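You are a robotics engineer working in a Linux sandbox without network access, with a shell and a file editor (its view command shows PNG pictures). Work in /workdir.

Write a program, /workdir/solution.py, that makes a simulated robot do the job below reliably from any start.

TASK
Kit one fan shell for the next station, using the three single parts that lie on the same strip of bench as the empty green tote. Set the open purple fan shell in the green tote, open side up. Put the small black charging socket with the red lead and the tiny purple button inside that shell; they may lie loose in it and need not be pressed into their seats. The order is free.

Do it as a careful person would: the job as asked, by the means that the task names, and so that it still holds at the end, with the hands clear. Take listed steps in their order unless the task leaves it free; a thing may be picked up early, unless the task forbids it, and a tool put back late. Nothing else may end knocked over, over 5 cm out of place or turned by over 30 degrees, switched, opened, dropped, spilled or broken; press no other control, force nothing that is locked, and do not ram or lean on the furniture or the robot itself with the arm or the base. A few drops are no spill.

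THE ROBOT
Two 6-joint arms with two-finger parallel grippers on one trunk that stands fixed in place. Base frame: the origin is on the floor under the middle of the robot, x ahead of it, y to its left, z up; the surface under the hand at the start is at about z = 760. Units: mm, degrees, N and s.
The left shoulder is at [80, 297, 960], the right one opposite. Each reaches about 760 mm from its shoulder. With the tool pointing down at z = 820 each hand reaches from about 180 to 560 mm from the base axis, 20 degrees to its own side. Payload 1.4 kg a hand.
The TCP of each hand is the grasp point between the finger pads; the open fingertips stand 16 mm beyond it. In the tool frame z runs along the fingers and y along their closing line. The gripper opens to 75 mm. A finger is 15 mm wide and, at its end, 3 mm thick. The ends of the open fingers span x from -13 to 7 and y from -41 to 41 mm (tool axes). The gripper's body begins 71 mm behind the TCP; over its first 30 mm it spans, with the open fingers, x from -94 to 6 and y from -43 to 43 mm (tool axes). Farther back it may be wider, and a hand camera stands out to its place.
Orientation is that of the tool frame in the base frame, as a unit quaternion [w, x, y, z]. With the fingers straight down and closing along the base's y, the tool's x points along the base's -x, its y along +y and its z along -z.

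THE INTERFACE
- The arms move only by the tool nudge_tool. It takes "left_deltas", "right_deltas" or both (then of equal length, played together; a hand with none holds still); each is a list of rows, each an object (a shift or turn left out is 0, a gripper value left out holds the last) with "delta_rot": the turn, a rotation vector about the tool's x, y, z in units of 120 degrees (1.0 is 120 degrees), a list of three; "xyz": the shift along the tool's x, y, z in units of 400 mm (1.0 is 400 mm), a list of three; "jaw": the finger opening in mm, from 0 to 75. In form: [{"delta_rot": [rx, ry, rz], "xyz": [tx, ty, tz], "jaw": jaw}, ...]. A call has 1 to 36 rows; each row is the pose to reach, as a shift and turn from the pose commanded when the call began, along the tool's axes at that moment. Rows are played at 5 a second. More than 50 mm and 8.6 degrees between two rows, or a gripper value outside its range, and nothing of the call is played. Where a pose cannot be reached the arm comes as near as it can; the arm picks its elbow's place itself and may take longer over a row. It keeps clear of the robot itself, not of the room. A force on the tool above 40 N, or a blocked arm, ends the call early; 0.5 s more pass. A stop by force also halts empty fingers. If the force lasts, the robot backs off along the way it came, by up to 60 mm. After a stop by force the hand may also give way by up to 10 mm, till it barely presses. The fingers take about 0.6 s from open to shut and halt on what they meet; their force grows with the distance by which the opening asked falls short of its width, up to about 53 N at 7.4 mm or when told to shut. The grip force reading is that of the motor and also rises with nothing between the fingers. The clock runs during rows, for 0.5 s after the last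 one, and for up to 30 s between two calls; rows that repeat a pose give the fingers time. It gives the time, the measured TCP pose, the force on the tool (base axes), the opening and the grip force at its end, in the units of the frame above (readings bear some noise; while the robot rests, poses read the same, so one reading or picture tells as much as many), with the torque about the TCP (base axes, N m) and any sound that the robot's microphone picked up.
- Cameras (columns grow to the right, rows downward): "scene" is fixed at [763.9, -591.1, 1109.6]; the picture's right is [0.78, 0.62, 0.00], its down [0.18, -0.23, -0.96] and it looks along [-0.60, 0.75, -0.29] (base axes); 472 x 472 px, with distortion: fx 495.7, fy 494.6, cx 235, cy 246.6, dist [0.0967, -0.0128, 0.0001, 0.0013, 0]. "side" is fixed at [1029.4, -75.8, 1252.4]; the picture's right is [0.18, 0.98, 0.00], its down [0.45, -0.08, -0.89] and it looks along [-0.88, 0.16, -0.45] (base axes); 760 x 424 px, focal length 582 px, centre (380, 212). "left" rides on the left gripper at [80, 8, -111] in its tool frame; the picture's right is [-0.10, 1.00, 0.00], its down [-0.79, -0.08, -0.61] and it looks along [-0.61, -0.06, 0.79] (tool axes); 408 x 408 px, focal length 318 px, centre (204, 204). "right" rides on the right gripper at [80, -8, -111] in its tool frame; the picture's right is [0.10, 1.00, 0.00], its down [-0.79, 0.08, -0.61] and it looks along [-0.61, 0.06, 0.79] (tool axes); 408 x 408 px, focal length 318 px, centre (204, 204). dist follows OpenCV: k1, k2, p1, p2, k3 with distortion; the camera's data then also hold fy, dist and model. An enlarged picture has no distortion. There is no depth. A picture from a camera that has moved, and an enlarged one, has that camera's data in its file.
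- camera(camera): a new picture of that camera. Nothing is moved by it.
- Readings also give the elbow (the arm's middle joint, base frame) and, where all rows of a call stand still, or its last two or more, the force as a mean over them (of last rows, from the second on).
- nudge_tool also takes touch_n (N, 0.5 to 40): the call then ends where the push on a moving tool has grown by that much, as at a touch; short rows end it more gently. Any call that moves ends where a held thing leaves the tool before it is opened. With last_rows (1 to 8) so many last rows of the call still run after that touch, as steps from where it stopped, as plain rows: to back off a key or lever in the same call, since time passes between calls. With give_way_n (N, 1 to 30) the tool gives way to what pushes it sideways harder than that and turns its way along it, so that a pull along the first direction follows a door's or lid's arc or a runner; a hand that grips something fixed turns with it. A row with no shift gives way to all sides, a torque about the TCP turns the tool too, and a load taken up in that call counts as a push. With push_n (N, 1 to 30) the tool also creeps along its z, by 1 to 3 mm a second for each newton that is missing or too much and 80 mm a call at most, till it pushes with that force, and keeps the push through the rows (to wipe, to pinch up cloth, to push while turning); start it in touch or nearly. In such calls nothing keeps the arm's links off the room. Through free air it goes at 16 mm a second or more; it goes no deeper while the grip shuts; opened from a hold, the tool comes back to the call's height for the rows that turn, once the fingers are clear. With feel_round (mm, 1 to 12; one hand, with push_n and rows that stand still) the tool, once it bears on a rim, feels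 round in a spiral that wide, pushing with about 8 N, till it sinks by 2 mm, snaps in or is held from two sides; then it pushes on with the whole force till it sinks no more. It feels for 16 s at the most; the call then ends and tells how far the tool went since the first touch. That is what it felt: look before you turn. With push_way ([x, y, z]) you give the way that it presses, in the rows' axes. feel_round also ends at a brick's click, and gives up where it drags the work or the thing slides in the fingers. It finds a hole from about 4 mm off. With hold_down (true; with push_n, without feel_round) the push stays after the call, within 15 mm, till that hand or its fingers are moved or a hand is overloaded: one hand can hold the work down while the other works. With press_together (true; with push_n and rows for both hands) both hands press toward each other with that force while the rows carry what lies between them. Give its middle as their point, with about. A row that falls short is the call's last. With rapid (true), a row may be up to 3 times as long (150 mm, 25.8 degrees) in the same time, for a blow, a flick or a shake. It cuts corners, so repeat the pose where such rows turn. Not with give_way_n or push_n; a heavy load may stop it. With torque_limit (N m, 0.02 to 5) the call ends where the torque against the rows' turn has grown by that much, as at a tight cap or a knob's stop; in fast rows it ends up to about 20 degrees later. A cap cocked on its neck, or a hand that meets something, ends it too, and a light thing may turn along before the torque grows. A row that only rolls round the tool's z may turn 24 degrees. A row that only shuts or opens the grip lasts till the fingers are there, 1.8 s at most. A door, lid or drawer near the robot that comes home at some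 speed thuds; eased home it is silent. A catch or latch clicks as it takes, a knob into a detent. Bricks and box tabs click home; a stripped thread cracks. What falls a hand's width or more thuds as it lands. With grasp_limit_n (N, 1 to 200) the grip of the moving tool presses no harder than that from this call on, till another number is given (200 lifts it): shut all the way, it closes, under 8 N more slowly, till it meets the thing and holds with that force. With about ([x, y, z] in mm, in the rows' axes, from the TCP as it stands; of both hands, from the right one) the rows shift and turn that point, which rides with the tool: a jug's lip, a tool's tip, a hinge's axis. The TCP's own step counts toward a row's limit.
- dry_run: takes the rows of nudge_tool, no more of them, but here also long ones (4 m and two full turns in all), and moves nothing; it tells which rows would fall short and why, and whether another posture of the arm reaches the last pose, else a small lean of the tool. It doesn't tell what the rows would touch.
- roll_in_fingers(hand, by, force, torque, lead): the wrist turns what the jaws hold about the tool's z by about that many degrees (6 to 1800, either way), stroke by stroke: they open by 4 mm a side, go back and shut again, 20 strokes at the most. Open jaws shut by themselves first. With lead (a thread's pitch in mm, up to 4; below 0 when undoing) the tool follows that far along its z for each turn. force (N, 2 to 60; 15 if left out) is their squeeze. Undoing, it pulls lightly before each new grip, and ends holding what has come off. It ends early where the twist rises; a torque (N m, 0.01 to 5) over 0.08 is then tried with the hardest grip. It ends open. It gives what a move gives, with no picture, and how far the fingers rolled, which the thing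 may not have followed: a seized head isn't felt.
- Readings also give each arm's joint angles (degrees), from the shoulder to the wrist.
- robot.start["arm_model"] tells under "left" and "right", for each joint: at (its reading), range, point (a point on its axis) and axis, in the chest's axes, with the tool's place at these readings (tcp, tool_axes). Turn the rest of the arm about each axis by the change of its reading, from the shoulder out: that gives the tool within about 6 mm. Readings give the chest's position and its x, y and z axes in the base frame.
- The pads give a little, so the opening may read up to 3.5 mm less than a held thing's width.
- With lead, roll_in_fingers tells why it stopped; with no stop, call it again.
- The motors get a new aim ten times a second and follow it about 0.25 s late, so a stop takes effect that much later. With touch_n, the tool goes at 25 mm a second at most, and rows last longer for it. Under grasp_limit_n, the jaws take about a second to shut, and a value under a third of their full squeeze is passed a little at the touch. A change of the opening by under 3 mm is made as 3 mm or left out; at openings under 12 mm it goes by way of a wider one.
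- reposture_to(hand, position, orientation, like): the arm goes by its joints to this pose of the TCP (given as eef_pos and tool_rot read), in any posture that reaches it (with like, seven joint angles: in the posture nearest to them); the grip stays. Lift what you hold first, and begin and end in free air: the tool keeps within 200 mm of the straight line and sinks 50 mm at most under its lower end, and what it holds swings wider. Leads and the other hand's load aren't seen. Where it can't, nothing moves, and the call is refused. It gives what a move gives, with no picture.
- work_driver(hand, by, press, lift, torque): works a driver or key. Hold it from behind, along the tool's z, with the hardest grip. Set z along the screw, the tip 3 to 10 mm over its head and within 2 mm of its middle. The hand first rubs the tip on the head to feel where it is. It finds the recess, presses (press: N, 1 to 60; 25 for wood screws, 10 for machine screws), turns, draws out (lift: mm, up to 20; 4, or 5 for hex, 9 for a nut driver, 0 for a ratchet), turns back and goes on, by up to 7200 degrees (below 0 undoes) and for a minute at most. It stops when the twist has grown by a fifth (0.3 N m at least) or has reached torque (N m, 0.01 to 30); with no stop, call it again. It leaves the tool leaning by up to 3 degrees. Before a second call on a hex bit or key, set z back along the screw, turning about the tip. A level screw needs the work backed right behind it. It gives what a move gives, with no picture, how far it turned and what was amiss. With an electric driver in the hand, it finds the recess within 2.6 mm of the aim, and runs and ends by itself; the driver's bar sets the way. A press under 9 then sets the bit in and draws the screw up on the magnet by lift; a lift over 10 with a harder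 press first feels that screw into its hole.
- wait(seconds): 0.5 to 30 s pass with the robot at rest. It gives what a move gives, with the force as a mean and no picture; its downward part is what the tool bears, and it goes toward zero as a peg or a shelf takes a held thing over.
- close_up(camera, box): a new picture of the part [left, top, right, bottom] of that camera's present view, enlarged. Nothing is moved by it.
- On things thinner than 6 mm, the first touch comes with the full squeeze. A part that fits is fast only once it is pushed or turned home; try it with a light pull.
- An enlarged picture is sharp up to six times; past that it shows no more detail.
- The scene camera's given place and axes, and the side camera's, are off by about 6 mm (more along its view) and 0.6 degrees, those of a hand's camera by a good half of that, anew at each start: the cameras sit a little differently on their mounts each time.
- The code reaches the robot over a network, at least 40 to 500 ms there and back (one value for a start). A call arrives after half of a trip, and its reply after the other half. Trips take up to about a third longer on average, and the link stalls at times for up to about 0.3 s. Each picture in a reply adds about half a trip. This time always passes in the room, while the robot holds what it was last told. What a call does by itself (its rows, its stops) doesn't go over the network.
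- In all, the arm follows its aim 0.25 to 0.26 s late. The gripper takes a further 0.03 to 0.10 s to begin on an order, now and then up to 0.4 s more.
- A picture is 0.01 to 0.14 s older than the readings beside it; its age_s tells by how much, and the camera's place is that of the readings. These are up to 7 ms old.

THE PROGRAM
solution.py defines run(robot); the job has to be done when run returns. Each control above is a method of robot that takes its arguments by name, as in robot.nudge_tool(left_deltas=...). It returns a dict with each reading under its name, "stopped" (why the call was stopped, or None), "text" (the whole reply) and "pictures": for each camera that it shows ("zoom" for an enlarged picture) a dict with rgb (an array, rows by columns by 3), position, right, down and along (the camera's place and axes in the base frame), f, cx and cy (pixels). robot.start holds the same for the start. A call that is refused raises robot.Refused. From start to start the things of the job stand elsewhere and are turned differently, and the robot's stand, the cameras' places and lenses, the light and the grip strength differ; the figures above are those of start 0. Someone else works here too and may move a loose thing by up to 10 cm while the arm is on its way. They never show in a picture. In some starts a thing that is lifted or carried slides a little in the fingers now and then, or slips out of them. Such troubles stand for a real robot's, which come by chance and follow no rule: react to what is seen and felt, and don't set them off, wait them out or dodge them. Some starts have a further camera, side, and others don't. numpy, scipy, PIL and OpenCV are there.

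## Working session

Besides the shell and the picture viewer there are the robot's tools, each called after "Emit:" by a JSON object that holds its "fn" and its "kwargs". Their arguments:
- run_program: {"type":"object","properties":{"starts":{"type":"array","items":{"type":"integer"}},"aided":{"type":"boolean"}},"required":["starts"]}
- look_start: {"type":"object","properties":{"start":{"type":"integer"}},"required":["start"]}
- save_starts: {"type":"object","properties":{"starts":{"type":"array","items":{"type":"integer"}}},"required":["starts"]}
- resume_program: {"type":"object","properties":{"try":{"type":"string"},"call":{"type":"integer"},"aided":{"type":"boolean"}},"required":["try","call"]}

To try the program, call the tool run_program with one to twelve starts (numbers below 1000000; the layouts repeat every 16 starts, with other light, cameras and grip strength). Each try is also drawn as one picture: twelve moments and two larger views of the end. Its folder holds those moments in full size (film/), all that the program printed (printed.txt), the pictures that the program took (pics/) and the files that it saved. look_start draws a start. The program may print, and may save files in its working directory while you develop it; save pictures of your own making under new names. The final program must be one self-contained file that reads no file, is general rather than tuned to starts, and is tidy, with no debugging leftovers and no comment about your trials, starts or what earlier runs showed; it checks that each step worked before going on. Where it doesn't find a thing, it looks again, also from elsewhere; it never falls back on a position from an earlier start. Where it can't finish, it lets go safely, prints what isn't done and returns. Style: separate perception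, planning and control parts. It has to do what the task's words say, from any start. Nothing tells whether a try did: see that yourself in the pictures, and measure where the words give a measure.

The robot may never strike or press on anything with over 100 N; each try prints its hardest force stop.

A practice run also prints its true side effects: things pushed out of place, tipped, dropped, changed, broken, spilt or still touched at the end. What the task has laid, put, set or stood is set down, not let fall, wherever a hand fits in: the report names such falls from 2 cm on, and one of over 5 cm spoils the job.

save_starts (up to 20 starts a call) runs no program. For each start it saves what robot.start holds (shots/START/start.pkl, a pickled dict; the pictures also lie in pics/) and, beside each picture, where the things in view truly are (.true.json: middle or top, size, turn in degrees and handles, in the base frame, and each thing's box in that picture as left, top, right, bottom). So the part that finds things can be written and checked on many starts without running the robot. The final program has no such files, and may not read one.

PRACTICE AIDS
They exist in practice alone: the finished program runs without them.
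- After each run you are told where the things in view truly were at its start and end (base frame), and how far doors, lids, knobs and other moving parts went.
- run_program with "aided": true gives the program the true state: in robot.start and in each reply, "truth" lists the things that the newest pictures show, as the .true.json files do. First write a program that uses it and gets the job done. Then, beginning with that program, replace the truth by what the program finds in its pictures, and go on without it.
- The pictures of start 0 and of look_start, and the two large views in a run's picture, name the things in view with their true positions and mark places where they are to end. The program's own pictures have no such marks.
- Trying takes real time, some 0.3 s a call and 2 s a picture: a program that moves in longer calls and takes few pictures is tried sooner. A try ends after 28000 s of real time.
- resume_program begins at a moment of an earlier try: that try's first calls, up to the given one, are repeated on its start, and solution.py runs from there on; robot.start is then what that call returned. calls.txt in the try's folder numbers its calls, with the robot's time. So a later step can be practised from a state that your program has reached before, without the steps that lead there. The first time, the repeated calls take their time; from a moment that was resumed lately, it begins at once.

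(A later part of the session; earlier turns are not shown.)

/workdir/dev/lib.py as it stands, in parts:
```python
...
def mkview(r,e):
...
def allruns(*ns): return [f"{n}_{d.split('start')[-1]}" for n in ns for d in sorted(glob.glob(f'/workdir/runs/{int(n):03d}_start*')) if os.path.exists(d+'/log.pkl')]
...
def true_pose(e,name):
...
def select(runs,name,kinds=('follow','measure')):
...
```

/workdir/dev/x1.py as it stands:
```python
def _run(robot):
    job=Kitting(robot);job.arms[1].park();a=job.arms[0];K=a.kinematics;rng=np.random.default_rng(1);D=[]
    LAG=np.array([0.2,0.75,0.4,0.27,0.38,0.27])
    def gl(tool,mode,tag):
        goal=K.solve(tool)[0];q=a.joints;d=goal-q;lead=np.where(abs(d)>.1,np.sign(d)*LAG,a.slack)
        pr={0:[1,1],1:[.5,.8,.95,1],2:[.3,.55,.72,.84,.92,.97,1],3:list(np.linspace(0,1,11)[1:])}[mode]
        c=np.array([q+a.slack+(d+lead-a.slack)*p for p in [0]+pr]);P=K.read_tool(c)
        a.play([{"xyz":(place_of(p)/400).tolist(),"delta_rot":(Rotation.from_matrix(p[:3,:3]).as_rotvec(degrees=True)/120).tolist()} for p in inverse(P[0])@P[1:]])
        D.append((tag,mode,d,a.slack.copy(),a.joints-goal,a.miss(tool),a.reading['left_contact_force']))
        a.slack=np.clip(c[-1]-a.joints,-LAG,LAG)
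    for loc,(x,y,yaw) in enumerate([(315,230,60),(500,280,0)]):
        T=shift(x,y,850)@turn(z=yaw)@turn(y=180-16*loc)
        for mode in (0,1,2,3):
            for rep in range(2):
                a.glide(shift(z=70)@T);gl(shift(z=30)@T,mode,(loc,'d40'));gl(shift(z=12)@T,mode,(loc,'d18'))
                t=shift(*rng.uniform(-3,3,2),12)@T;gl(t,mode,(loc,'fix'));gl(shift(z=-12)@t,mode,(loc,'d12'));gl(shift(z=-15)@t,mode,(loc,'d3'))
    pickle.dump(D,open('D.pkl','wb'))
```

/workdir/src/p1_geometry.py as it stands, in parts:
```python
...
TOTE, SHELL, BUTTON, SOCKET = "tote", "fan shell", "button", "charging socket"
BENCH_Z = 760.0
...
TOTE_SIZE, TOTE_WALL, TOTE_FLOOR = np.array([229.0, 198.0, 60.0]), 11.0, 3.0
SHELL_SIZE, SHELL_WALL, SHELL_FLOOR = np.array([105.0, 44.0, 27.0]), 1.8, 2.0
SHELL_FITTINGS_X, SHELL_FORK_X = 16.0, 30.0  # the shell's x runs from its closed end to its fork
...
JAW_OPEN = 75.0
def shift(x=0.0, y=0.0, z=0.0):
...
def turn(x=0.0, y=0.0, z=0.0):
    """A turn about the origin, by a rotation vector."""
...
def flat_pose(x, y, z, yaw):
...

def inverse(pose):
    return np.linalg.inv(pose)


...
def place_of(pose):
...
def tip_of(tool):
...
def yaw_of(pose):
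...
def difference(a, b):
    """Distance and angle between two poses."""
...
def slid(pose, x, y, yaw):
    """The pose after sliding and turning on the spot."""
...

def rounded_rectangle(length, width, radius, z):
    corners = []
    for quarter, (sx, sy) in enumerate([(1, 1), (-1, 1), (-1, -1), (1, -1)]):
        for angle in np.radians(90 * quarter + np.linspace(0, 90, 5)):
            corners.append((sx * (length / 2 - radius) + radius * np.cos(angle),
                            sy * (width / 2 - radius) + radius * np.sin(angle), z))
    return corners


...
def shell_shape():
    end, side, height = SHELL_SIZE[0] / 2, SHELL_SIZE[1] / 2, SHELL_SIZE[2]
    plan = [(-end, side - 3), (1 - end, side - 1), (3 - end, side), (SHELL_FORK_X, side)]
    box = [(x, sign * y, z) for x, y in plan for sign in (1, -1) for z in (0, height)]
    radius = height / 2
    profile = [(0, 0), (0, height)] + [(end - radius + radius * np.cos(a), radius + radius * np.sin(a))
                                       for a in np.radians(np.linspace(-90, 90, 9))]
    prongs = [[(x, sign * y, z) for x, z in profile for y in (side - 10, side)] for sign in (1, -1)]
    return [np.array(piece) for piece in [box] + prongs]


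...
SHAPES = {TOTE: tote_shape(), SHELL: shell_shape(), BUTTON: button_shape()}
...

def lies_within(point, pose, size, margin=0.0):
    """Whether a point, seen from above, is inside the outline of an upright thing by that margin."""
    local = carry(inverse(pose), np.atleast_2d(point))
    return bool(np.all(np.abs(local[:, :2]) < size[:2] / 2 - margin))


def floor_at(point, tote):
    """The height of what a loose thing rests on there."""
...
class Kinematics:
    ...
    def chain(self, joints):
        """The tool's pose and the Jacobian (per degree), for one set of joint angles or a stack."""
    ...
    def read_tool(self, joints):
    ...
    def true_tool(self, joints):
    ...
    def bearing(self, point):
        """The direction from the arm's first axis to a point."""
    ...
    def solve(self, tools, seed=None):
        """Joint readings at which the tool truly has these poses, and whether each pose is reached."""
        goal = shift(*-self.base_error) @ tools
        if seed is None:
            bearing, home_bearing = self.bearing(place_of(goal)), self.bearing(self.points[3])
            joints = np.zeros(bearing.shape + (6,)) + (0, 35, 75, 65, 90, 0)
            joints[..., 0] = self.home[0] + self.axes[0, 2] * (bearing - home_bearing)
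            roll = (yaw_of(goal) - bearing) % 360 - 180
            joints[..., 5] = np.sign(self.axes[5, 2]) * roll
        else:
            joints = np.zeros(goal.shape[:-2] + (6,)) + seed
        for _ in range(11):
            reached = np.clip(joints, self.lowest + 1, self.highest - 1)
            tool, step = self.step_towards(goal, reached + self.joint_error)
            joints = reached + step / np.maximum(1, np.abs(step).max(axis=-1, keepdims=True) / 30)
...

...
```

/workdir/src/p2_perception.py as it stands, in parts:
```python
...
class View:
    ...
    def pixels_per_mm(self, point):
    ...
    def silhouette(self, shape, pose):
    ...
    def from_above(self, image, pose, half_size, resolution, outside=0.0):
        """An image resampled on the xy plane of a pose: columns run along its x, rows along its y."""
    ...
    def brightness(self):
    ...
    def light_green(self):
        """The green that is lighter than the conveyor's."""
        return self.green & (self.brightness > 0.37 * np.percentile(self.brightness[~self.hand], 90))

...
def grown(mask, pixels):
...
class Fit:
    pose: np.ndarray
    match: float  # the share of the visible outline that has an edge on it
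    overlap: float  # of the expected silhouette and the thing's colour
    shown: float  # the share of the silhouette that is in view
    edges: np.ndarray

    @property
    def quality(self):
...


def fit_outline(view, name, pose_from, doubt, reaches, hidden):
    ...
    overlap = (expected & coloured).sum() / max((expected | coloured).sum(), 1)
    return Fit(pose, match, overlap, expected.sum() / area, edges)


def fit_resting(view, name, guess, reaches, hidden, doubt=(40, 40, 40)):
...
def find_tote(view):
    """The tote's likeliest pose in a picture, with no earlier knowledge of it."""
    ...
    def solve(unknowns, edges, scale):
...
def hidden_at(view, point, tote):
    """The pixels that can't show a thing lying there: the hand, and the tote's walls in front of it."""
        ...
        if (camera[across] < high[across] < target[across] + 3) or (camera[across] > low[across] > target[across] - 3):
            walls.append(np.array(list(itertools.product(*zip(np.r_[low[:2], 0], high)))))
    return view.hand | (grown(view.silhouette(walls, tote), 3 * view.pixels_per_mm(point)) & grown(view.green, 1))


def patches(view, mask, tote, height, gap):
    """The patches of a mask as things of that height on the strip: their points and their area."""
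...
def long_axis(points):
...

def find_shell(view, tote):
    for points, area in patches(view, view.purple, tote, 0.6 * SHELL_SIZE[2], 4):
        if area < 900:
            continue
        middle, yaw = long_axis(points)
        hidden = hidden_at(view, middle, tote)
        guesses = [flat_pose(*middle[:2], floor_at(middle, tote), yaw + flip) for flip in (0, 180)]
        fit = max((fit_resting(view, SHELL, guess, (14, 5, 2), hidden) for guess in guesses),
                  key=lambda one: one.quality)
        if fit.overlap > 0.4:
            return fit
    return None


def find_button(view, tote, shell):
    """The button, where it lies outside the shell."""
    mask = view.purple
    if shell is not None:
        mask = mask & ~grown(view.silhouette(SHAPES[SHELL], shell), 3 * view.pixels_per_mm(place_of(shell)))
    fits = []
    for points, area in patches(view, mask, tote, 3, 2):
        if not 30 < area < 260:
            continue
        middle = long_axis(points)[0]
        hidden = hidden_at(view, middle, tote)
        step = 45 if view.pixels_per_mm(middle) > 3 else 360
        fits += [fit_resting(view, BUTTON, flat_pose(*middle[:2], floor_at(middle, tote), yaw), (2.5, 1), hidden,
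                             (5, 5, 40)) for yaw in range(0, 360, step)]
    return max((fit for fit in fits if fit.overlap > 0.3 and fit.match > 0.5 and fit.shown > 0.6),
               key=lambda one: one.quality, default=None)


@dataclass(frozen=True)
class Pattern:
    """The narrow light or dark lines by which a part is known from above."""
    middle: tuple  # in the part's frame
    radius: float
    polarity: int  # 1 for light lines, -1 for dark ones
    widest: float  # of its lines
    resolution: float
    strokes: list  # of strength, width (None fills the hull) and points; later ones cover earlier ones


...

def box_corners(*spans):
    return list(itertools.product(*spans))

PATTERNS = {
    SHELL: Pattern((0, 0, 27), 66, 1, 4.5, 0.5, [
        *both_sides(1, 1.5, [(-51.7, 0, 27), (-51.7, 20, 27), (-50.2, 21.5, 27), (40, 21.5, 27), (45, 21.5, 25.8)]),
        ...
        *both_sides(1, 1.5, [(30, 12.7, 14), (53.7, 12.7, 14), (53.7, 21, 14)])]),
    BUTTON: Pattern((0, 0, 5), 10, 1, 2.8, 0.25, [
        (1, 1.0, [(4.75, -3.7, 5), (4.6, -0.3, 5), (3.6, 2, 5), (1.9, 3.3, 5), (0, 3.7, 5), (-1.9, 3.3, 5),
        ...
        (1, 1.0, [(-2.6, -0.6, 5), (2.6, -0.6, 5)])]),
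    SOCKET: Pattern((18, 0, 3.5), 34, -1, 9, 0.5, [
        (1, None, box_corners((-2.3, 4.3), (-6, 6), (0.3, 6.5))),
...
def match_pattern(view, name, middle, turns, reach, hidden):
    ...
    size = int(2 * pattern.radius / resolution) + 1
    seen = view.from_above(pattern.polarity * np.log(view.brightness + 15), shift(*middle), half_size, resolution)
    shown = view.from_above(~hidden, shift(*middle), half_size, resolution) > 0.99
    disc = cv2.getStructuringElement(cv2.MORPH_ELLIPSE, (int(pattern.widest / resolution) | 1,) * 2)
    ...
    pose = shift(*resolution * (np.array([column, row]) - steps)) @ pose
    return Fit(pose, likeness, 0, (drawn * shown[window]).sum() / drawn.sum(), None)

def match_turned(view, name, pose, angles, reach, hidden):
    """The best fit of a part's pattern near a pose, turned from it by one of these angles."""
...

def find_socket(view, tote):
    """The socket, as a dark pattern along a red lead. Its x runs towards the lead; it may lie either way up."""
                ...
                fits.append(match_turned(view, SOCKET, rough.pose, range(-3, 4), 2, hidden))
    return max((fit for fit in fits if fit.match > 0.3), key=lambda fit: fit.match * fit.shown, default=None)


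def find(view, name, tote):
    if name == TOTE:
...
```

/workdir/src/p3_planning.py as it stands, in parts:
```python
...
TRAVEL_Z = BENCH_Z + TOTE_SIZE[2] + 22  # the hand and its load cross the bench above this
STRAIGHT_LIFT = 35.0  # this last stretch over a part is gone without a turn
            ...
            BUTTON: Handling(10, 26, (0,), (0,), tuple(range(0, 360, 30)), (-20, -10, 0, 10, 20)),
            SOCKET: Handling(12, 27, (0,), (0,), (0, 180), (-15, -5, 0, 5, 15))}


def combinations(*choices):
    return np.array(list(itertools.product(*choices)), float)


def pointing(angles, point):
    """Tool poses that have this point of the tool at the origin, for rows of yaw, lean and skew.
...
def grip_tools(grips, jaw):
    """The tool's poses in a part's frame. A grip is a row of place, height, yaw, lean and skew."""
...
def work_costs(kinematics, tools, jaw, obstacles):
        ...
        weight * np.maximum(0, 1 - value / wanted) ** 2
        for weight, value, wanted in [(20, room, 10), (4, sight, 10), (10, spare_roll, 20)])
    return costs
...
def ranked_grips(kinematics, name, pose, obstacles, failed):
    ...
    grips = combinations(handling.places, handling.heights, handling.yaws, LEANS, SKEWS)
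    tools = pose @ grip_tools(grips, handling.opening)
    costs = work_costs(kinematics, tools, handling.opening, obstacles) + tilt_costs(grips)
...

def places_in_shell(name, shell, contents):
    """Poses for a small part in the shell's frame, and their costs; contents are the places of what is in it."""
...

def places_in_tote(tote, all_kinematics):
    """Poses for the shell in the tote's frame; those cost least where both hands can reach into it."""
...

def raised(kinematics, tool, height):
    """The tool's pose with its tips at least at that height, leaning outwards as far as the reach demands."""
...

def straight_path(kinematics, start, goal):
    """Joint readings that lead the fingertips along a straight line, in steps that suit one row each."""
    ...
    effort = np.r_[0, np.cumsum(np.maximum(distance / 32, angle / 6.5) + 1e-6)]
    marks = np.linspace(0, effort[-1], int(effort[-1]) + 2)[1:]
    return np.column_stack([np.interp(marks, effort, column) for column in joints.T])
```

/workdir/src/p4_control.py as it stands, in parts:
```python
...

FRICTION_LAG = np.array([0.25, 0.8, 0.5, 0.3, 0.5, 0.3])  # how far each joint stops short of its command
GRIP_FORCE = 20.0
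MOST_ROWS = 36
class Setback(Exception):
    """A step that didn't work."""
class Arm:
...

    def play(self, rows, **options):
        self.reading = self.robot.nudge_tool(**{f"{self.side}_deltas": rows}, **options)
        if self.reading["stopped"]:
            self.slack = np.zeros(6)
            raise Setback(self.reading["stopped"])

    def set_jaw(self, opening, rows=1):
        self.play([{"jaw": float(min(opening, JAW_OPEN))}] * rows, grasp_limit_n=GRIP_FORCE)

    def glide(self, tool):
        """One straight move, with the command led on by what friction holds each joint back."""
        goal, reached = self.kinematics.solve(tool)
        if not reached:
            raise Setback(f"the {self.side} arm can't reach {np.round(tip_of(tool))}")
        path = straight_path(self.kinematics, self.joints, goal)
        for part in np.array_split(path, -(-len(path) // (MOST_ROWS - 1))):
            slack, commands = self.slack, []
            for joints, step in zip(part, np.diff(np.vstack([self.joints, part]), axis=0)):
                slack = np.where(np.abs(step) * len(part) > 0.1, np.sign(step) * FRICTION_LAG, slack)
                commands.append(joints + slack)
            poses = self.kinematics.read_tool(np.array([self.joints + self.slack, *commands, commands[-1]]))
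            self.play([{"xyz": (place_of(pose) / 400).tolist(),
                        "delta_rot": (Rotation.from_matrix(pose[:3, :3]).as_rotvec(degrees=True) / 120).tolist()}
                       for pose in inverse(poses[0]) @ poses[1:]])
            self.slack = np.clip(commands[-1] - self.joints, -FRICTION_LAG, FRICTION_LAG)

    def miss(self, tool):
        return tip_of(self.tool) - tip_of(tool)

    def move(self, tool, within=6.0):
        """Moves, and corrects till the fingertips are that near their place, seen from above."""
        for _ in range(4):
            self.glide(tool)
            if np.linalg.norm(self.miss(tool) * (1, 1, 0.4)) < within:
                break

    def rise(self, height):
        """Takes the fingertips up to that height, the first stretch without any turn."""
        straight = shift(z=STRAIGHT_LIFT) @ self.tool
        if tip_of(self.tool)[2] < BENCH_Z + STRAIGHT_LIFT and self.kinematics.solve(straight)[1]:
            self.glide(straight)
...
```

Emit:
{"fn": "run_program", "kwargs": {"starts": [7], "aided": true}}

```text
start 7: the program ran to its end; ended at 97 s after 57 calls; force stops 0; side effects: none; picture: runs/010_start7/film.png
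truly, at the start (base frame, mm): fan shell middle [413.0, 342.0, 774.0], turned -94.0 degrees; passed tote middle [354.0, 41.0, 790.0], turned -145.0 degrees; charging socket middle [441.0, -146.0, 764.0], turned 130.0 degrees; small button middle [316.0, 230.0, 762.0], turned 67.0 degrees; socket lead middle [426.0, -117.0, 763.0], turned to -0.0 degrees (shut 0.0, open 105.0); marker pen middle [365.0, 500.0, 769.0], turned 90.0 degrees; kitchen scale middle [385.0, -300.0, 769.0], turned -90.0 degrees; kitchen scale tare button middle [299.0, -355.0, 779.0], slid to -0.0 (shut 0.0, open 2.0)
truly, at the end (base frame, mm): fan shell middle [413.0, 342.0, 774.0], turned -94.0 degrees; passed tote middle [354.0, 41.0, 790.0], turned -145.0 degrees; charging socket middle [441.0, -146.0, 764.0], turned 130.0 degrees; small button middle [316.0, 230.0, 762.0], turned 67.0 degrees; kitchen scale tare button middle [299.0, -355.0, 779.0], slid to -0.0 (shut 0.0, open 2.0); counting dish middle [320.0, -472.0, 775.0], turned 93.0 degrees; kitchen scale middle [385.0, -300.0, 769.0], turned -90.0 degrees; marker pen middle [365.0, 500.0, 769.0], turned 90.0 degrees; third left spares cabinet drawer middle [450.0, -616.0, 841.0], slid to 0.0 (shut 0.0, open 109.0); bottom left spares cabinet drawer middle [450.0, -616.0, 783.0], slid to 0.0 (shut 0.0, open 109.0); socket lead middle [426.0, -117.0, 763.0], turned to -0.0 degrees (shut 0.0, open 105.0); top drawer unit drawer middle [356.0, -580.0, 560.0], slid to 0.0 (shut 0.0, open 165.0); foam tray middle [925.0, 275.0, 785.0], turned 92.0 degrees
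truly, parts that move: socket lead turns from 0 (shut) to 105 (open) degrees: -0 at the start, -0 to -0 on the way, -0 at the end; kitchen scale tare button slides from 0 (shut) to 2 (open) mm: -0 at the start, -0 to -0 on the way, -0 at the end; third left spares cabinet drawer slides from 0 (shut) to 109 (open) mm: 0 at the start, 0 to 0 on the way, 0 at the end; bottom left spares cabinet drawer slides from 0 (shut) to 109 (open) mm: 0 at the start, 0 to 0 on the way, 0 at the end; top drawer unit drawer slides from 0 (shut) to 165 (open) mm: 0 at the start, 0 to 0 on the way, 0 at the end
Traceback (most recent call last):
  File "solution.py", line 1386, in run
    try: _run(_Proxy(robot))
         ~~~~^^^^^^^^^^^^^^^
  File "solution.py", line 1408, in _run
    a.glide(shift(z=70)@T);gl(shift(z=30)@T,mode,(loc,'d40'));gl(shift(z=12)@T,mode,(loc,'d18'))
                           ~~^^^^^^^^^^^^^^^^^^^^^^^^^^^^^^^^
  File "solution.py", line 1401, in gl
    a.play([{"xyz":(place_of(p)/400).tolist(),"delta_rot":(Rotation.from_matrix(p[:3,:3]).as_rotvec(degrees=True)/120).tolist()} for p in inverse(P[0])@P[1:]])
    ~~~~~~^^^^^^^^^^^^^^^^^^^^^^^^^^^^^^^^^^^^^^^^^^^^^^^^^^^^^^^^^^^^^^^^^^^^^^^^^^^^^^^^^^^^^^^^^^^^^^^^^^^^^^^^^^^^^^^^^^^^^^^^^^^^^^^^^^^^^^^^^^^^^^^^^^^^^
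  File "solution.py", line 994, in play
    self.reading = self.robot.nudge_tool(**{f"{self.side}_deltas": rows}, **options)
                   ~~~~~~~~~~~~~~~~~~~~~^^^^^^^^^^^^^^^^^^^^^^^^^^^^^^^^^^^^^^^^^^^^
  File "solution.py", line 1340, in call
    o=getattr(s._r,name)(**k);_S['n']+=1
Refused: row 1 steps farther than a row can; nothing moved
```

```bash
cd /workdir && python -W ignore - <<'E'
import pickle,glob,numpy as np
np.set_printoptions(suppress=True,linewidth=200)
D=sum([pickle.load(open(f,'rb')) for f in glob.glob('runs/010*/D.pkl')],[])
for m in range(4):
    print(m,*[f"{k}: xy{np.sqrt(np.mean([d[5][:2]@d[5][:2] for d in D if d[1]==m and d[0][1]==k])):.1f} z{np.mean([d[5][2] for d in D if d[1]==m and d[0][1]==k]):+.1f}±{np.std([d[5][2] for d in D if d[1]==m and d[0][1]==k]):.1f}" for k in('d40','d18','fix','d12','d3')])
    E=np.array([d[4]*np.sign(d[2]) for d in D if d[1]==m]);mv=np.array([abs(d[2])>.1 for d in D if d[1]==m]);rev=np.array([d[2]*d[3]<0 for d in D if d[1]==m])
    for nm,k in(('same',mv&~rev),('rev',mv&rev)): X=np.where(k,E,np.nan);print('    ',nm,np.nanmean(X,0).round(2),np.nanstd(X,0).round(2))
E
```

```text
0 d40: xynan z+nan±nan d18: xynan z+nan±nan fix: xynan z+nan±nan d12: xynan z+nan±nan d3: xynan z+nan±nanTraceback (most recent call last):
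  File "<stdin>", line 7, in <module>
TypeError: ufunc 'invert' not supported for the input types, and the inputs could not be safely coerced to any supported types according to the casting rule ''safe''
```

```bash
cd /workdir && grep " g " runs/010_start7/out.txt | tail -2; sed -i "s/shift(z=70)/shift(z=55)/; s/    pickle.dump(D,open('D.pkl','wb'))/                pickle.dump(D,open('D.pkl','wb'))/" dev/x1.py && python build.py 5 dev/x1.py
```

```text
  90.6         g 50 l [504.1 280.  905.6] miss [-1.   1.5 -2.5] F [-5.9, -0.1, -1.8] w 74.9
  97.1         g 56 l [504.1 280.  905.6] miss [2.1 1.2 3. ] F [2.4, -0.6, -1.1] w 74.9
1410 lines
```

Emit:
{"fn": "run_program", "kwargs": {"starts": [7], "aided": true}}

```text
start 7: the program ran to its end; ended at 169 s after 97 calls; force stops 0; side effects: none; picture: runs/011_start7/film.png
truly, at the start (base frame, mm): fan shell middle [413.0, 342.0, 774.0], turned -94.0 degrees; passed tote middle [354.0, 41.0, 790.0], turned -145.0 degrees; charging socket middle [441.0, -146.0, 764.0], turned 130.0 degrees; small button middle [316.0, 230.0, 762.0], turned 67.0 degrees; socket lead middle [426.0, -117.0, 763.0], turned to -0.0 degrees (shut 0.0, open 105.0); marker pen middle [365.0, 500.0, 769.0], turned 90.0 degrees; kitchen scale middle [385.0, -300.0, 769.0], turned -90.0 degrees; kitchen scale tare button middle [299.0, -355.0, 779.0], slid to -0.0 (shut 0.0, open 2.0)
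truly, at the end (base frame, mm): fan shell middle [413.0, 342.0, 774.0], turned -94.0 degrees; passed tote middle [354.0, 41.0, 790.0], turned -145.0 degrees; charging socket middle [441.0, -146.0, 764.0], turned 130.0 degrees; small button middle [316.0, 230.0, 762.0], turned 67.0 degrees; kitchen scale tare button middle [299.0, -355.0, 779.0], slid to -0.0 (shut 0.0, open 2.0); counting dish middle [320.0, -472.0, 775.0], turned 93.0 degrees; kitchen scale middle [385.0, -300.0, 769.0], turned -90.0 degrees; marker pen middle [365.0, 500.0, 769.0], turned 90.0 degrees; third left spares cabinet drawer middle [450.0, -616.0, 841.0], slid to 0.0 (shut 0.0, open 109.0); bottom left spares cabinet drawer middle [450.0, -616.0, 783.0], slid to 0.0 (shut 0.0, open 109.0); socket lead middle [426.0, -117.0, 763.0], turned to -0.0 degrees (shut 0.0, open 105.0); foam tray middle [925.0, 275.0, 785.0], turned 92.0 degrees; top drawer unit drawer middle [356.0, -580.0, 560.0], slid to 0.0 (shut 0.0, open 165.0); fan shell middle [895.0, 88.0, 773.0], turned 46.0 degrees
truly, parts that move: socket lead turns from 0 (shut) to 105 (open) degrees: -0 at the start, -0 to -0 on the way, -0 at the end; kitchen scale tare button slides from 0 (shut) to 2 (open) mm: -0 at the start, -0 to -0 on the way, -0 at the end; third left spares cabinet drawer slides from 0 (shut) to 109 (open) mm: 0 at the start, 0 to 0 on the way, 0 at the end; bottom left spares cabinet drawer slides from 0 (shut) to 109 (open) mm: 0 at the start, 0 to 0 on the way, 0 at the end; top drawer unit drawer slides from 0 (shut) to 165 (open) mm: 0 at the start, 0 to 0 on the way, 0 at the end
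```

```bash
cd /workdir && python -W ignore - <<'E'
import pickle,glob,numpy as np
np.set_printoptions(suppress=True,linewidth=200)
D=sum([pickle.load(open(f,'rb')) for f in glob.glob('runs/011*/D.pkl')],[])
for m in range(4):
    print(m,*[f"{k}: xy{np.sqrt(np.mean([d[5][:2]@d[5][:2] for d in D if d[1]==m and d[0][1]==k])):.1f} z{np.mean([d[5][2] for d in D if d[1]==m and d[0][1]==k]):+.1f}±{np.std([d[5][2] for d in D if d[1]==m and d[0][1]==k]):.1f}" for k in('d40','d18','fix','d12','d3')])
    E=np.array([d[4]*np.sign(d[2]) for d in D if d[1]==m]);mv=np.array([abs(d[2])>.1 for d in D if d[1]==m]);rev=np.array([d[2]*d[3]<0 for d in D if d[1]==m])
    for nm,k in(('same',mv&~rev),('rev',mv&rev)): X=np.where(k,E,np.nan);print('    ',nm,np.nanmean(X,0).round(2),np.nanstd(X,0).round(2))
E
```

```text
0 d40: xy1.2 z-0.7±2.0 d18: xy2.0 z-2.5±0.9 fix: xy1.7 z-1.9±1.9 d12: xy1.8 z+0.5±1.5 d3: xy1.5 z-2.3±1.8
     same [-0.04  0.21  0.27  0.08  0.02  0.01] [0.29 0.21 0.19 0.24 0.   0.17]
     rev [ 0.11 -0.14  0.08  0.2   0.15  0.03] [0.05 0.23 0.29 0.37 0.08 0.08]
1 d40: xy1.2 z-1.3±0.4 d18: xy1.3 z-1.3±0.5 fix: xy1.1 z-1.5±1.0 d12: xy1.2 z-0.9±1.1 d3: xy1.6 z-1.4±1.2
     same [-0.02  0.21  0.12  0.06  0.25  0.07] [0.   0.21 0.26 0.21 0.   0.12]
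     rev [0.07 0.24 0.02 0.03 0.1  0.08] [0.04 0.14 0.17 0.13 0.12 0.14]
2 d40: xy0.8 z-0.7±1.6 d18: xy1.1 z-0.3±0.9 fix: xy1.1 z-2.1±0.9 d12: xy1.4 z-1.2±0.9 d3: xy0.9 z-1.5±0.8
     same [0.01 0.18 0.08 0.05  nan 0.04] [0.06 0.25 0.26 0.13  nan 0.17]
     rev [ 0.05  0.16 -0.07  0.01  0.18  0.05] [0.02 0.34 0.21 0.32 0.07 0.12]
3 d40: xy1.0 z-1.5±0.8 d18: xy1.0 z-0.9±1.1 fix: xy0.8 z-1.6±0.9 d12: xy2.0 z-1.8±0.8 d3: xy1.3 z-2.2±1.0
     same [0.02 0.35 0.13 0.09  nan 0.01] [0.08 0.19 0.32 0.44  nan 0.32]
     rev [ 0.03  0.05  0.27  0.25  0.08 -0.04] [0.09 0.2  0.19 0.23 0.08 0.09]
```

```bash
cd /workdir && python - <<'E'
def edit(p,*pairs):
    s=open(p).read()
    for a,b in pairs:
        if isinstance(a,tuple):
            i=s.index(a[0]);j=s.index(a[1],i) if a[1] else len(s);s=s[:i]+b+s[j:]
        else:
            assert a in s,a
            s=s.replace(a,b)
    open(p,'w').write(s)
import inspect
open('dev/ed.py','w').write('''def edit(p,*pairs):
    s=open(p).read()
    for a,b in pairs:
        if isinstance(a,tuple):
            i=s.index(a[0]);j=s.index(a[1],i) if a[1] else len(s);s=s[:i]+b+s[j:]
        else:
            assert a in s,a
            s=s.replace(a,b)
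    open(p,'w').write(s)
''')
edit('src/p1_geometry.py',
(('SHELL_SIZE, SHELL_WALL','TIP_Z ='),'''SHELL_SIZE, SHELL_WALL, SHELL_FLOOR = np.array([105.0, 44.5, 27.0]), 1.6, 2.0  # its x runs towards its fork
'''),
("(SHELL_FORK_X, side)","(32, side)"),
('''def rounded_rectangle(''','''def combinations(*choices):
    return np.array(list(itertools.product(*choices)), float)


def rounded_rectangle('''),
(('PALM =','def lies_within'),'''PALM = combinations((-96, 6.5), (-50, 50), (-64, -95))


def walls_of(size, thickness):
    """The four walls of an open box, each as its lowest and its highest corner."""
    x, y, z = size[0] / 2, size[1] / 2, size[2]
    return [[(-x, -y, -50), (x, thickness - y, z)], [(-x, y - thickness, -50), (x, y, z)],
            [(-x, -y, -50), (thickness - x, y, z)], [(x - thickness, -y, -50), (x, y, z)]]


TOTE_WALLS = np.array(walls_of(TOTE_SIZE, TOTE_WALL))
SHELL_WALLS = np.array(walls_of(SHELL_SIZE, SHELL_WALL)[:3] + [
    [(20, -22, -50), (54, 22, 15)],  # the seats and the fork
    [(10.5, -22, -50), (15.5, -12.5, 17)], [(10.5, 12.5, -50), (15.5, 22, 17)],  # the posts
    [(-52, -22, -50), (-45, -14.5, 27)], [(-52, 14.5, -50), (-45, 22, 27)]])  # the screw bosses


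'''))
edit('src/p2_perception.py',
(('def box_corners','PATTERNS ='),''),('box_corners','combinations'),
('np.array(list(itertools.product(*zip(np.r_[low[:2], 0], high))))','combinations(*zip(np.r_[low[:2], 0], high))'),
('''        return self.green & (self.brightness > 0.37 * np.percentile(self.brightness[~self.hand], 90))''',
'''        bench, green = (np.percentile(np.r_[self.brightness[mask], 0], 90) for mask in (~self.hand, self.green))
        return self.green & (self.brightness > max(0.37 * bench, 0.55 * green))'''),
('''    polarity: int  # 1 for light lines, -1 for dark ones
''','''    channels: tuple  # the mix of red, green and blue that shows it best
    polarity: int  # 1 for light lines, -1 for dark ones
'''),
('66, 1, 4.5','66, (0.8, -0.6, 0.8), 1, 4.5'),('10, 1, 2.8','10, (0.4, 0.2, 0.4), 1, 2.8'),('34, -1, 9','34, (0, 0.6, 0.4), -1, 9'),
('''    seen = view.from_above(pattern.polarity * np.log(view.brightness + 15), shift(*middle), half_size, resolution)
''','''    image = pattern.polarity * np.log(np.maximum(view.balanced @ pattern.channels, 0) + 15)
    seen = view.from_above(image, shift(*middle), half_size, resolution)
'''),
('''    overlap: float  # of the expected silhouette and the thing's colour
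    shown: float  # the share of the silhouette that is in view
    edges: np.ndarray
''','''    shown: float  # the share of the thing that is in view
    overlap: float = 0.0  # of the expected silhouette and the thing's colour
    edges: np.ndarray = None
'''),
('match: float  # the share of the visible outline that has an edge on it','match: float  # how well the visible outline or pattern agrees with the picture, up to 1'),
('Fit(pose, match, overlap, expected.sum() / area, edges)','Fit(pose, match, expected.sum() / area, overlap, edges)'),
('Fit(pose, likeness, 0, (drawn * shown[window]).sum() / drawn.sum(), None)','Fit(pose, likeness, (drawn * shown[window]).sum() / drawn.sum())'),
(('def find_shell','@dataclass(frozen=True)\nclass Pattern'),''),
('def find_socket','''def find_shell(view, tote):
    """The shell, by its purple outline. The fit's match is that of its rim, which shows if it is open side up."""
    for points, area in patches(view, view.purple, tote, 0.6 * SHELL_SIZE[2], 8):
        if area < 900:
            continue
        middle, yaw = long_axis(points)
        hidden = hidden_at(view, middle, tote)
        guesses = [flat_pose(*middle[:2], floor_at(middle, tote), yaw + flip) for flip in (0, 180)]
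        outline = max((fit_resting(view, SHELL, guess, (14, 5, 2), hidden) for guess in guesses),
                      key=lambda fit: fit.quality)
        rough = match_turned(view, SHELL, outline.pose, combinations(range(-12, 13, 2), (0, 180)).sum(axis=1), 22, hidden)
        rim = match_turned(view, SHELL, rough.pose, np.arange(-1.5, 2, 0.5), 2, hidden)
        if rim.match > LEAST_MATCH:
            return rim
        if outline.overlap > 0.4:
            return Fit(outline.pose, rim.match, outline.shown)
    return None


def find_button(view, tote, shell):
    """The button, where it lies outside the shell."""
    mask = view.purple
    if shell is not None:
        mask = mask & ~grown(view.silhouette(SHAPES[SHELL], shell), 4 * view.pixels_per_mm(place_of(shell)))
    fits = []
    for points, area in patches(view, mask, tote, 3, 3):
        if not 15 < area < 260:
            continue
        middle = long_axis(points)[0]
        guess, hidden = shift(*middle[:2], floor_at(middle, tote)), hidden_at(view, middle, tote)
        rim = match_turned(view, BUTTON, guess, range(0, 360, 10), 5, hidden)
        outline = fit_resting(view, BUTTON, guess, (2.5, 1), hidden, (5, 5, 40))
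        if rim.match > 0.7 and rim.shown > 0.6:
            fits.append(Fit(rim.pose, rim.match, rim.shown, 1.0))
        elif outline.overlap > 0.45 and outline.match > 0.5 and outline.shown > 0.6:
            fits.append(outline)
    return max(fits, key=lambda fit: fit.quality, default=None)


def find_socket'''),
('fit.match > 0.3), key','fit.match > LEAST_MATCH), key'),
('PATTERNS = {','LEAST_MATCH = 0.5\nPATTERNS = {'),
(('def find(view',None),'''def find_button_in_shell(view, tote, shell):
    """The button's light rim on the flat part of the shell's floor."""
    opening, floor = combinations((-50, 40), (-19, 19), (SHELL_SIZE[2],)), combinations((-48, 21), (-20, 20), (7,))
    hidden = hidden_at(view, place_of(shell), tote) | ~view.silhouette([opening], shell) | ~view.silhouette([floor], shell)
    fit = match_turned(view, BUTTON, shell @ shift(-12, 0, SHELL_FLOOR), range(0, 360, 12), 34, hidden)
    return fit if fit.match > LEAST_MATCH and fit.shown > 0.6 else None


def find(view, name, tote):
    if name == TOTE:
        return find_tote(view)
    if name == SOCKET:
        return find_socket(view, tote)
    shell = find_shell(view, tote)
    return shell if name == SHELL else find_button(view, tote, shell and shell.pose)


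def track(view, name, pose, tote):
    """A part's pose, measured near an earlier one: the earlier one if its place is hidden, None if it is gone."""
    hidden = hidden_at(view, place_of(pose), tote)
    fit = match_turned(view, name, pose, (-8, 0, 8) if name == BUTTON else range(-5, 6), 18, hidden)
    if fit.match > LEAST_MATCH and fit.shown > 0.25:
        return fit.pose
    fit = find(view, name, tote)
    if fit and difference(fit.pose, pose)[0] < 18:
        return slid(pose, *place_of(fit.pose - pose)[:2], 0)
    return pose if not fit and match_turned(view, name, pose, [0], 1, hidden).shown < 0.4 else None
'''))
edit('src/p3_planning.py',
(('def combinations','def pointing'),''),
('(-15, -5, 0, 5, 15)','(-15, -5, 0, 5, 15, 25)'),('(4, sight, 10)','(14, sight, 10)'),
(('def places_in_shell','def places_in_tote'),'''def places_in_shell(name, pose, shell, contents):
    """Poses for a small part in the shell's frame, and their costs; contents are the places of what is in it."""
    if name == SOCKET:  # its lead, which curves to one side, is to lie along the floor as well
        aside = 6 * np.linalg.det(pose)
        rows = np.vstack([combinations(range(-36, -21, 2), (aside,)), combinations((0, 2), (180 + aside,))])
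        costs = np.where(rows[:, 0] < 0, ((rows[:, 0] + 32) / 6) ** 2, 4.0)
    else:
        rows = combinations(range(-34, 11, 4), range(0, 360, 30))
        costs = np.abs(rows[:, 0] + 2) / 6
    poses = np.array([flat_pose(x, 0, SHELL_FLOOR, yaw) for x, yaw in rows])
    for other in contents:
        costs += np.maximum(0, 18 - np.linalg.norm((place_of(shell @ poses) - other)[:, :2], axis=1))
    return poses, costs


'''),
(('def raised','def straight_path'),'''def joints_for(kinematics, tool):
    """Joint readings for a tool pose. Where the reach demands it, the hand leans outwards about its tips."""
    hinge = flat_pose(*tip_of(tool), kinematics.bearing(tip_of(tool)))
    tools = np.array([hinge @ turn(y=-lean) @ inverse(hinge) @ tool for lean in range(0, 40, 2)])
    joints, reached = kinematics.solve(tools)
    if reached.any():
        return joints[np.argmax(reached)]
    misses = np.linalg.norm(tip_of(kinematics.true_tool(joints)) - tip_of(tool), axis=1)
    return joints[np.argmax(misses < 2)] if misses.min() < 2 else None


'''),
('''    marks = np.linspace(0, effort[-1], int(effort[-1]) + 2)[1:]
''','''    marks = np.linspace(0, effort[-1], int(effort[-1]) + 2)
    marks = np.r_[marks[1:-1], marks[-2] + marks[1] * np.array([0.45, 0.75, 0.92, 1])]  # it eases in at the end
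'''))
edit('src/p1_geometry.py',('''def inverse(pose):''','''def upright(pose):
    """The level pose with the same place and yaw."""
    return flat_pose(*place_of(pose), yaw_of(pose))


def inverse(pose):'''),('self.lowest + 1, self.highest - 1','self.lowest + 2, self.highest - 2'))
edit('src/p3_planning.py',('tools = pose @ grip_tools(grips, handling.opening)','tools = upright(pose) @ grip_tools(grips, handling.opening)'))
edit('src/p4_control.py',
('[0.25, 0.8, 0.5, 0.3, 0.5, 0.3]','[0.17, 0.7, 0.4, 0.26, 0.32, 0.24]'),
(('    def play',None),'''    def play(self, rows, **options):
        try:
            self.reading = self.robot.nudge_tool(**{f"{self.side}_deltas": rows}, **options)
        except self.robot.Refused as refusal:
            raise Setback(f"a move was refused: {refusal}") from None
        if self.reading["stopped"]:
            self.slack = np.zeros(6)
            raise Setback(self.reading["stopped"])

    def set_jaw(self, opening):
        self.play([{"jaw": float(min(opening, JAW_OPEN))}] * 2, grasp_limit_n=GRIP_FORCE)

    def command(self, path):
        """Leads the command through these joint angles. Gives what the joints fall short by, beyond friction."""
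        poses = self.kinematics.read_tool(np.array([self.joints + self.slack, *path]))
        self.play([{"xyz": (place_of(pose) / 400).tolist(),
                    "delta_rot": (Rotation.from_matrix(pose[:3, :3]).as_rotvec(degrees=True) / 120).tolist()}
                   for pose in inverse(poses[0]) @ poses[1:]])
        self.slack = np.clip(path[-1] - self.joints, -FRICTION_LAG, FRICTION_LAG)
        return path[-1] - self.joints - self.slack

    def glide(self, tool):
        """One straight move, with the command led on by what friction holds each joint back."""
        goal = joints_for(self.kinematics, tool)
        if goal is None:
            raise Setback(f"the {self.side} arm can't reach {np.round(tip_of(tool))}")
        path = straight_path(self.kinematics, self.joints, goal)
        slack, commands = self.slack, []
        for joints, earlier in zip(path, [self.joints] * 5 + list(path)):
            wanted = np.where(np.abs(joints - earlier) > 0.1, np.sign(joints - earlier) * FRICTION_LAG, slack)
            slack = slack + np.clip(wanted - slack, -FRICTION_LAG, FRICTION_LAG)
            commands.append(joints + slack)
        return sum(self.command(commands[first:first + MOST_ROWS]) for first in range(0, len(commands), MOST_ROWS))

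    def miss(self, tool):
        return tip_of(self.tool) - tip_of(tool)

    def move(self, tool, within=8.0):
        """Moves, and corrects till the fingertips are about that near their place; their height counts less."""
        for _ in range(4):
            self.glide(tool)
            if np.linalg.norm(self.miss(tool) * (1, 1, 0.4)) < within:
                break

    def lower(self, tool):
        """Moves down among things, where a hand that stays too high has met something."""
        self.slack = self.glide(tool) + self.slack
        if self.miss(tool)[2] > 6:
            raise Setback(f"the {self.side} hand met something on its way down")

    def touch_down(self, tool):
        """Steps down at a pose's place till the hand or its load rests, then takes the weight off it again.

        Gives how far above the pose that is.
        """
        step, stalls, pressed = 3.0, 0, []
        while stalls < 2:
            height = self.miss(tool)[2]
            if height < -20:
                raise Setback(f"the {self.side} hand felt nothing under it")
            pressed.append(self.glide(shift(z=-step) @ (self.tool if stalls else shift(z=height) @ tool)))
            stalls = stalls + 1 if height - self.miss(tool)[2] < 0.4 * step else 0
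        self.slack = self.slack + sum(pressed[-3:])
        upwards = np.clip(self.kinematics.chain(self.joints)[1][2] / 2, -1, 1)
        self.command([self.joints + 0.4 * upwards * FRICTION_LAG] * 2)
        return self.miss(tool)[2]

    def rise(self, height):
        """Takes the fingertips straight up to that height, the first stretch without any turn."""
        if tip_of(self.tool)[2] < BENCH_Z + STRAIGHT_LIFT:
            self.glide(shift(z=STRAIGHT_LIFT) @ self.tool)
        if tip_of(self.tool)[2] < height - 8:
            self.move(shift(z=height - tip_of(self.tool)[2]) @ self.tool)

    def travel(self, tool, height):
        """Goes to a pose, or to above it, with the fingertips never under that height."""
        self.rise(height)
        self.move(shift(z=max(0.0, height - tip_of(tool)[2])) @ tool)

    def park(self):
        place = shift(250, 420 * np.sign(self.kinematics.points[0, 1]), BENCH_Z + 200) @ turn(y=180)
        if difference(self.tool, place)[0] > 40:
            self.travel(place, TRAVEL_Z)
'''))
E
cat > dev/t14.py <<'E'
from lib import *
# track / inspect statistics
def err(p,t): return (place_of(p)-place_of(t))[:2].round().astype(int).tolist(),round((yaw_of(p)-yaw_of(t)+180)%360-180)
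LEAST=LEAST_MATCH
import lib
for r in allruns(*sys.argv[1:]):
  out=[];neg=[]
  for _,e in list(select([r],SHELL,('measure','search')))[:14]:
    v=mkview(r,e);t=true_pose(e,SHELL);tote=e['poses'][TOTE];f=find_shell(v,tote)
    if not f: continue
    s=f"{e['n']}{'z' if v.zoom else ''}:{err(f.pose,t)[1]} m{100*f.match:.0f}"
    if v.zoom:
        lib.LEAST_MATCH=0;b=find_button_in_shell(v,tote,f.pose);k=find_socket(v,tote);lib.LEAST_MATCH=LEAST
        s+=f" {'B' if BUTTON in e['done'] else 'b'}{100*b.match if b else 0:.0f}"+(f" {'K' if SOCKET in e['done'] else 'k'}{100*k.match:.0f}/{err(k.pose,true_pose(e,SOCKET))[1]}" if k else '')
    out.append(s)
  print(r,' | '.join(out))
E
python dev/t14.py 7 8
```

```text
7_1 26:1 m67 | 28:1 m70 | 29z:1 m67 b36 | 35:1 m64 | 36z:1 m65 b0 | 64:2 m80 | 65z:1 m77 b36 | 107:1 m83 | 108z:1 m79 B82 | 168:1 m76 | 169z:1 m75 B84 K72/1
8_2 32:2 m69 | 34:2 m75 | 35z:2 m63 b34 | 69:3 m80 | 70z:3 m77 b36 | 125:4 m71 | 126z:4 m67 B78 | 170:1 m77 | 171z:1 m78 B86 K83/1
8_3 26:-3 m50 | 28:-3 m62 | 29z:-3 m62 b33 | 55:-2 m75 | 56z:-2 m73 b45 | 101:-2 m81 | 102z:-2 m79 B76
8_4 26:-2 m48 | 28:-4 m51 | 29z:-4 m56 b40 | 57:-3 m65 | 58z:-3 m68 b41 | 99:-3 m78 | 100z:-3 m77 B82
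8_5 24:1 m70 | 26:0 m60 | 27z:0 m55 b31 | 54:0 m72 | 55z:0 m76 b39 | 145:0 m65 | 146z:0 m76 B70
8_6 26:-3 m75 | 28:-3 m67 | 29z:-3 m63 b40 | 53:-4 m77 | 54z:-4 m76 b37 | 100:-4 m81 | 101z:-5 m77 B81 | 137:1 m75 | 138z:1 m76 B81 k56/76
8_7 26:-1 m73 | 28:-1 m68 | 29z:-1 m65 b33 | 55:0 m67 | 56z:0 m68 b37 | 164:0 m76 | 165z:0 m73 B82 | 199:0 m75 | 200z:0 m76 B79 k67/133 | 219:0 m81 | 220z:0 m82 B85 K75/0
8_8 29:-177 m35 | 31:3 m64 | 32z:2 m61 b42 | 58:3 m60 | 59z:3 m62 b39 | 102:3 m69 | 103z:3 m71 B79 | 155:0 m79 | 156z:0 m81 B83 k40/3 | 211:20 m15 | 212z:0 m32 B49 K65/7
8_9 26:0 m57 | 28:-7 m38 | 29z:-2 m41 b34 | 35:-2 m54 | 36z:-2 m66 b35 | 69:-2 m72 | 70z:-2 m76 b41 | 113:-2 m61 | 114z:-1 m69 B71
```

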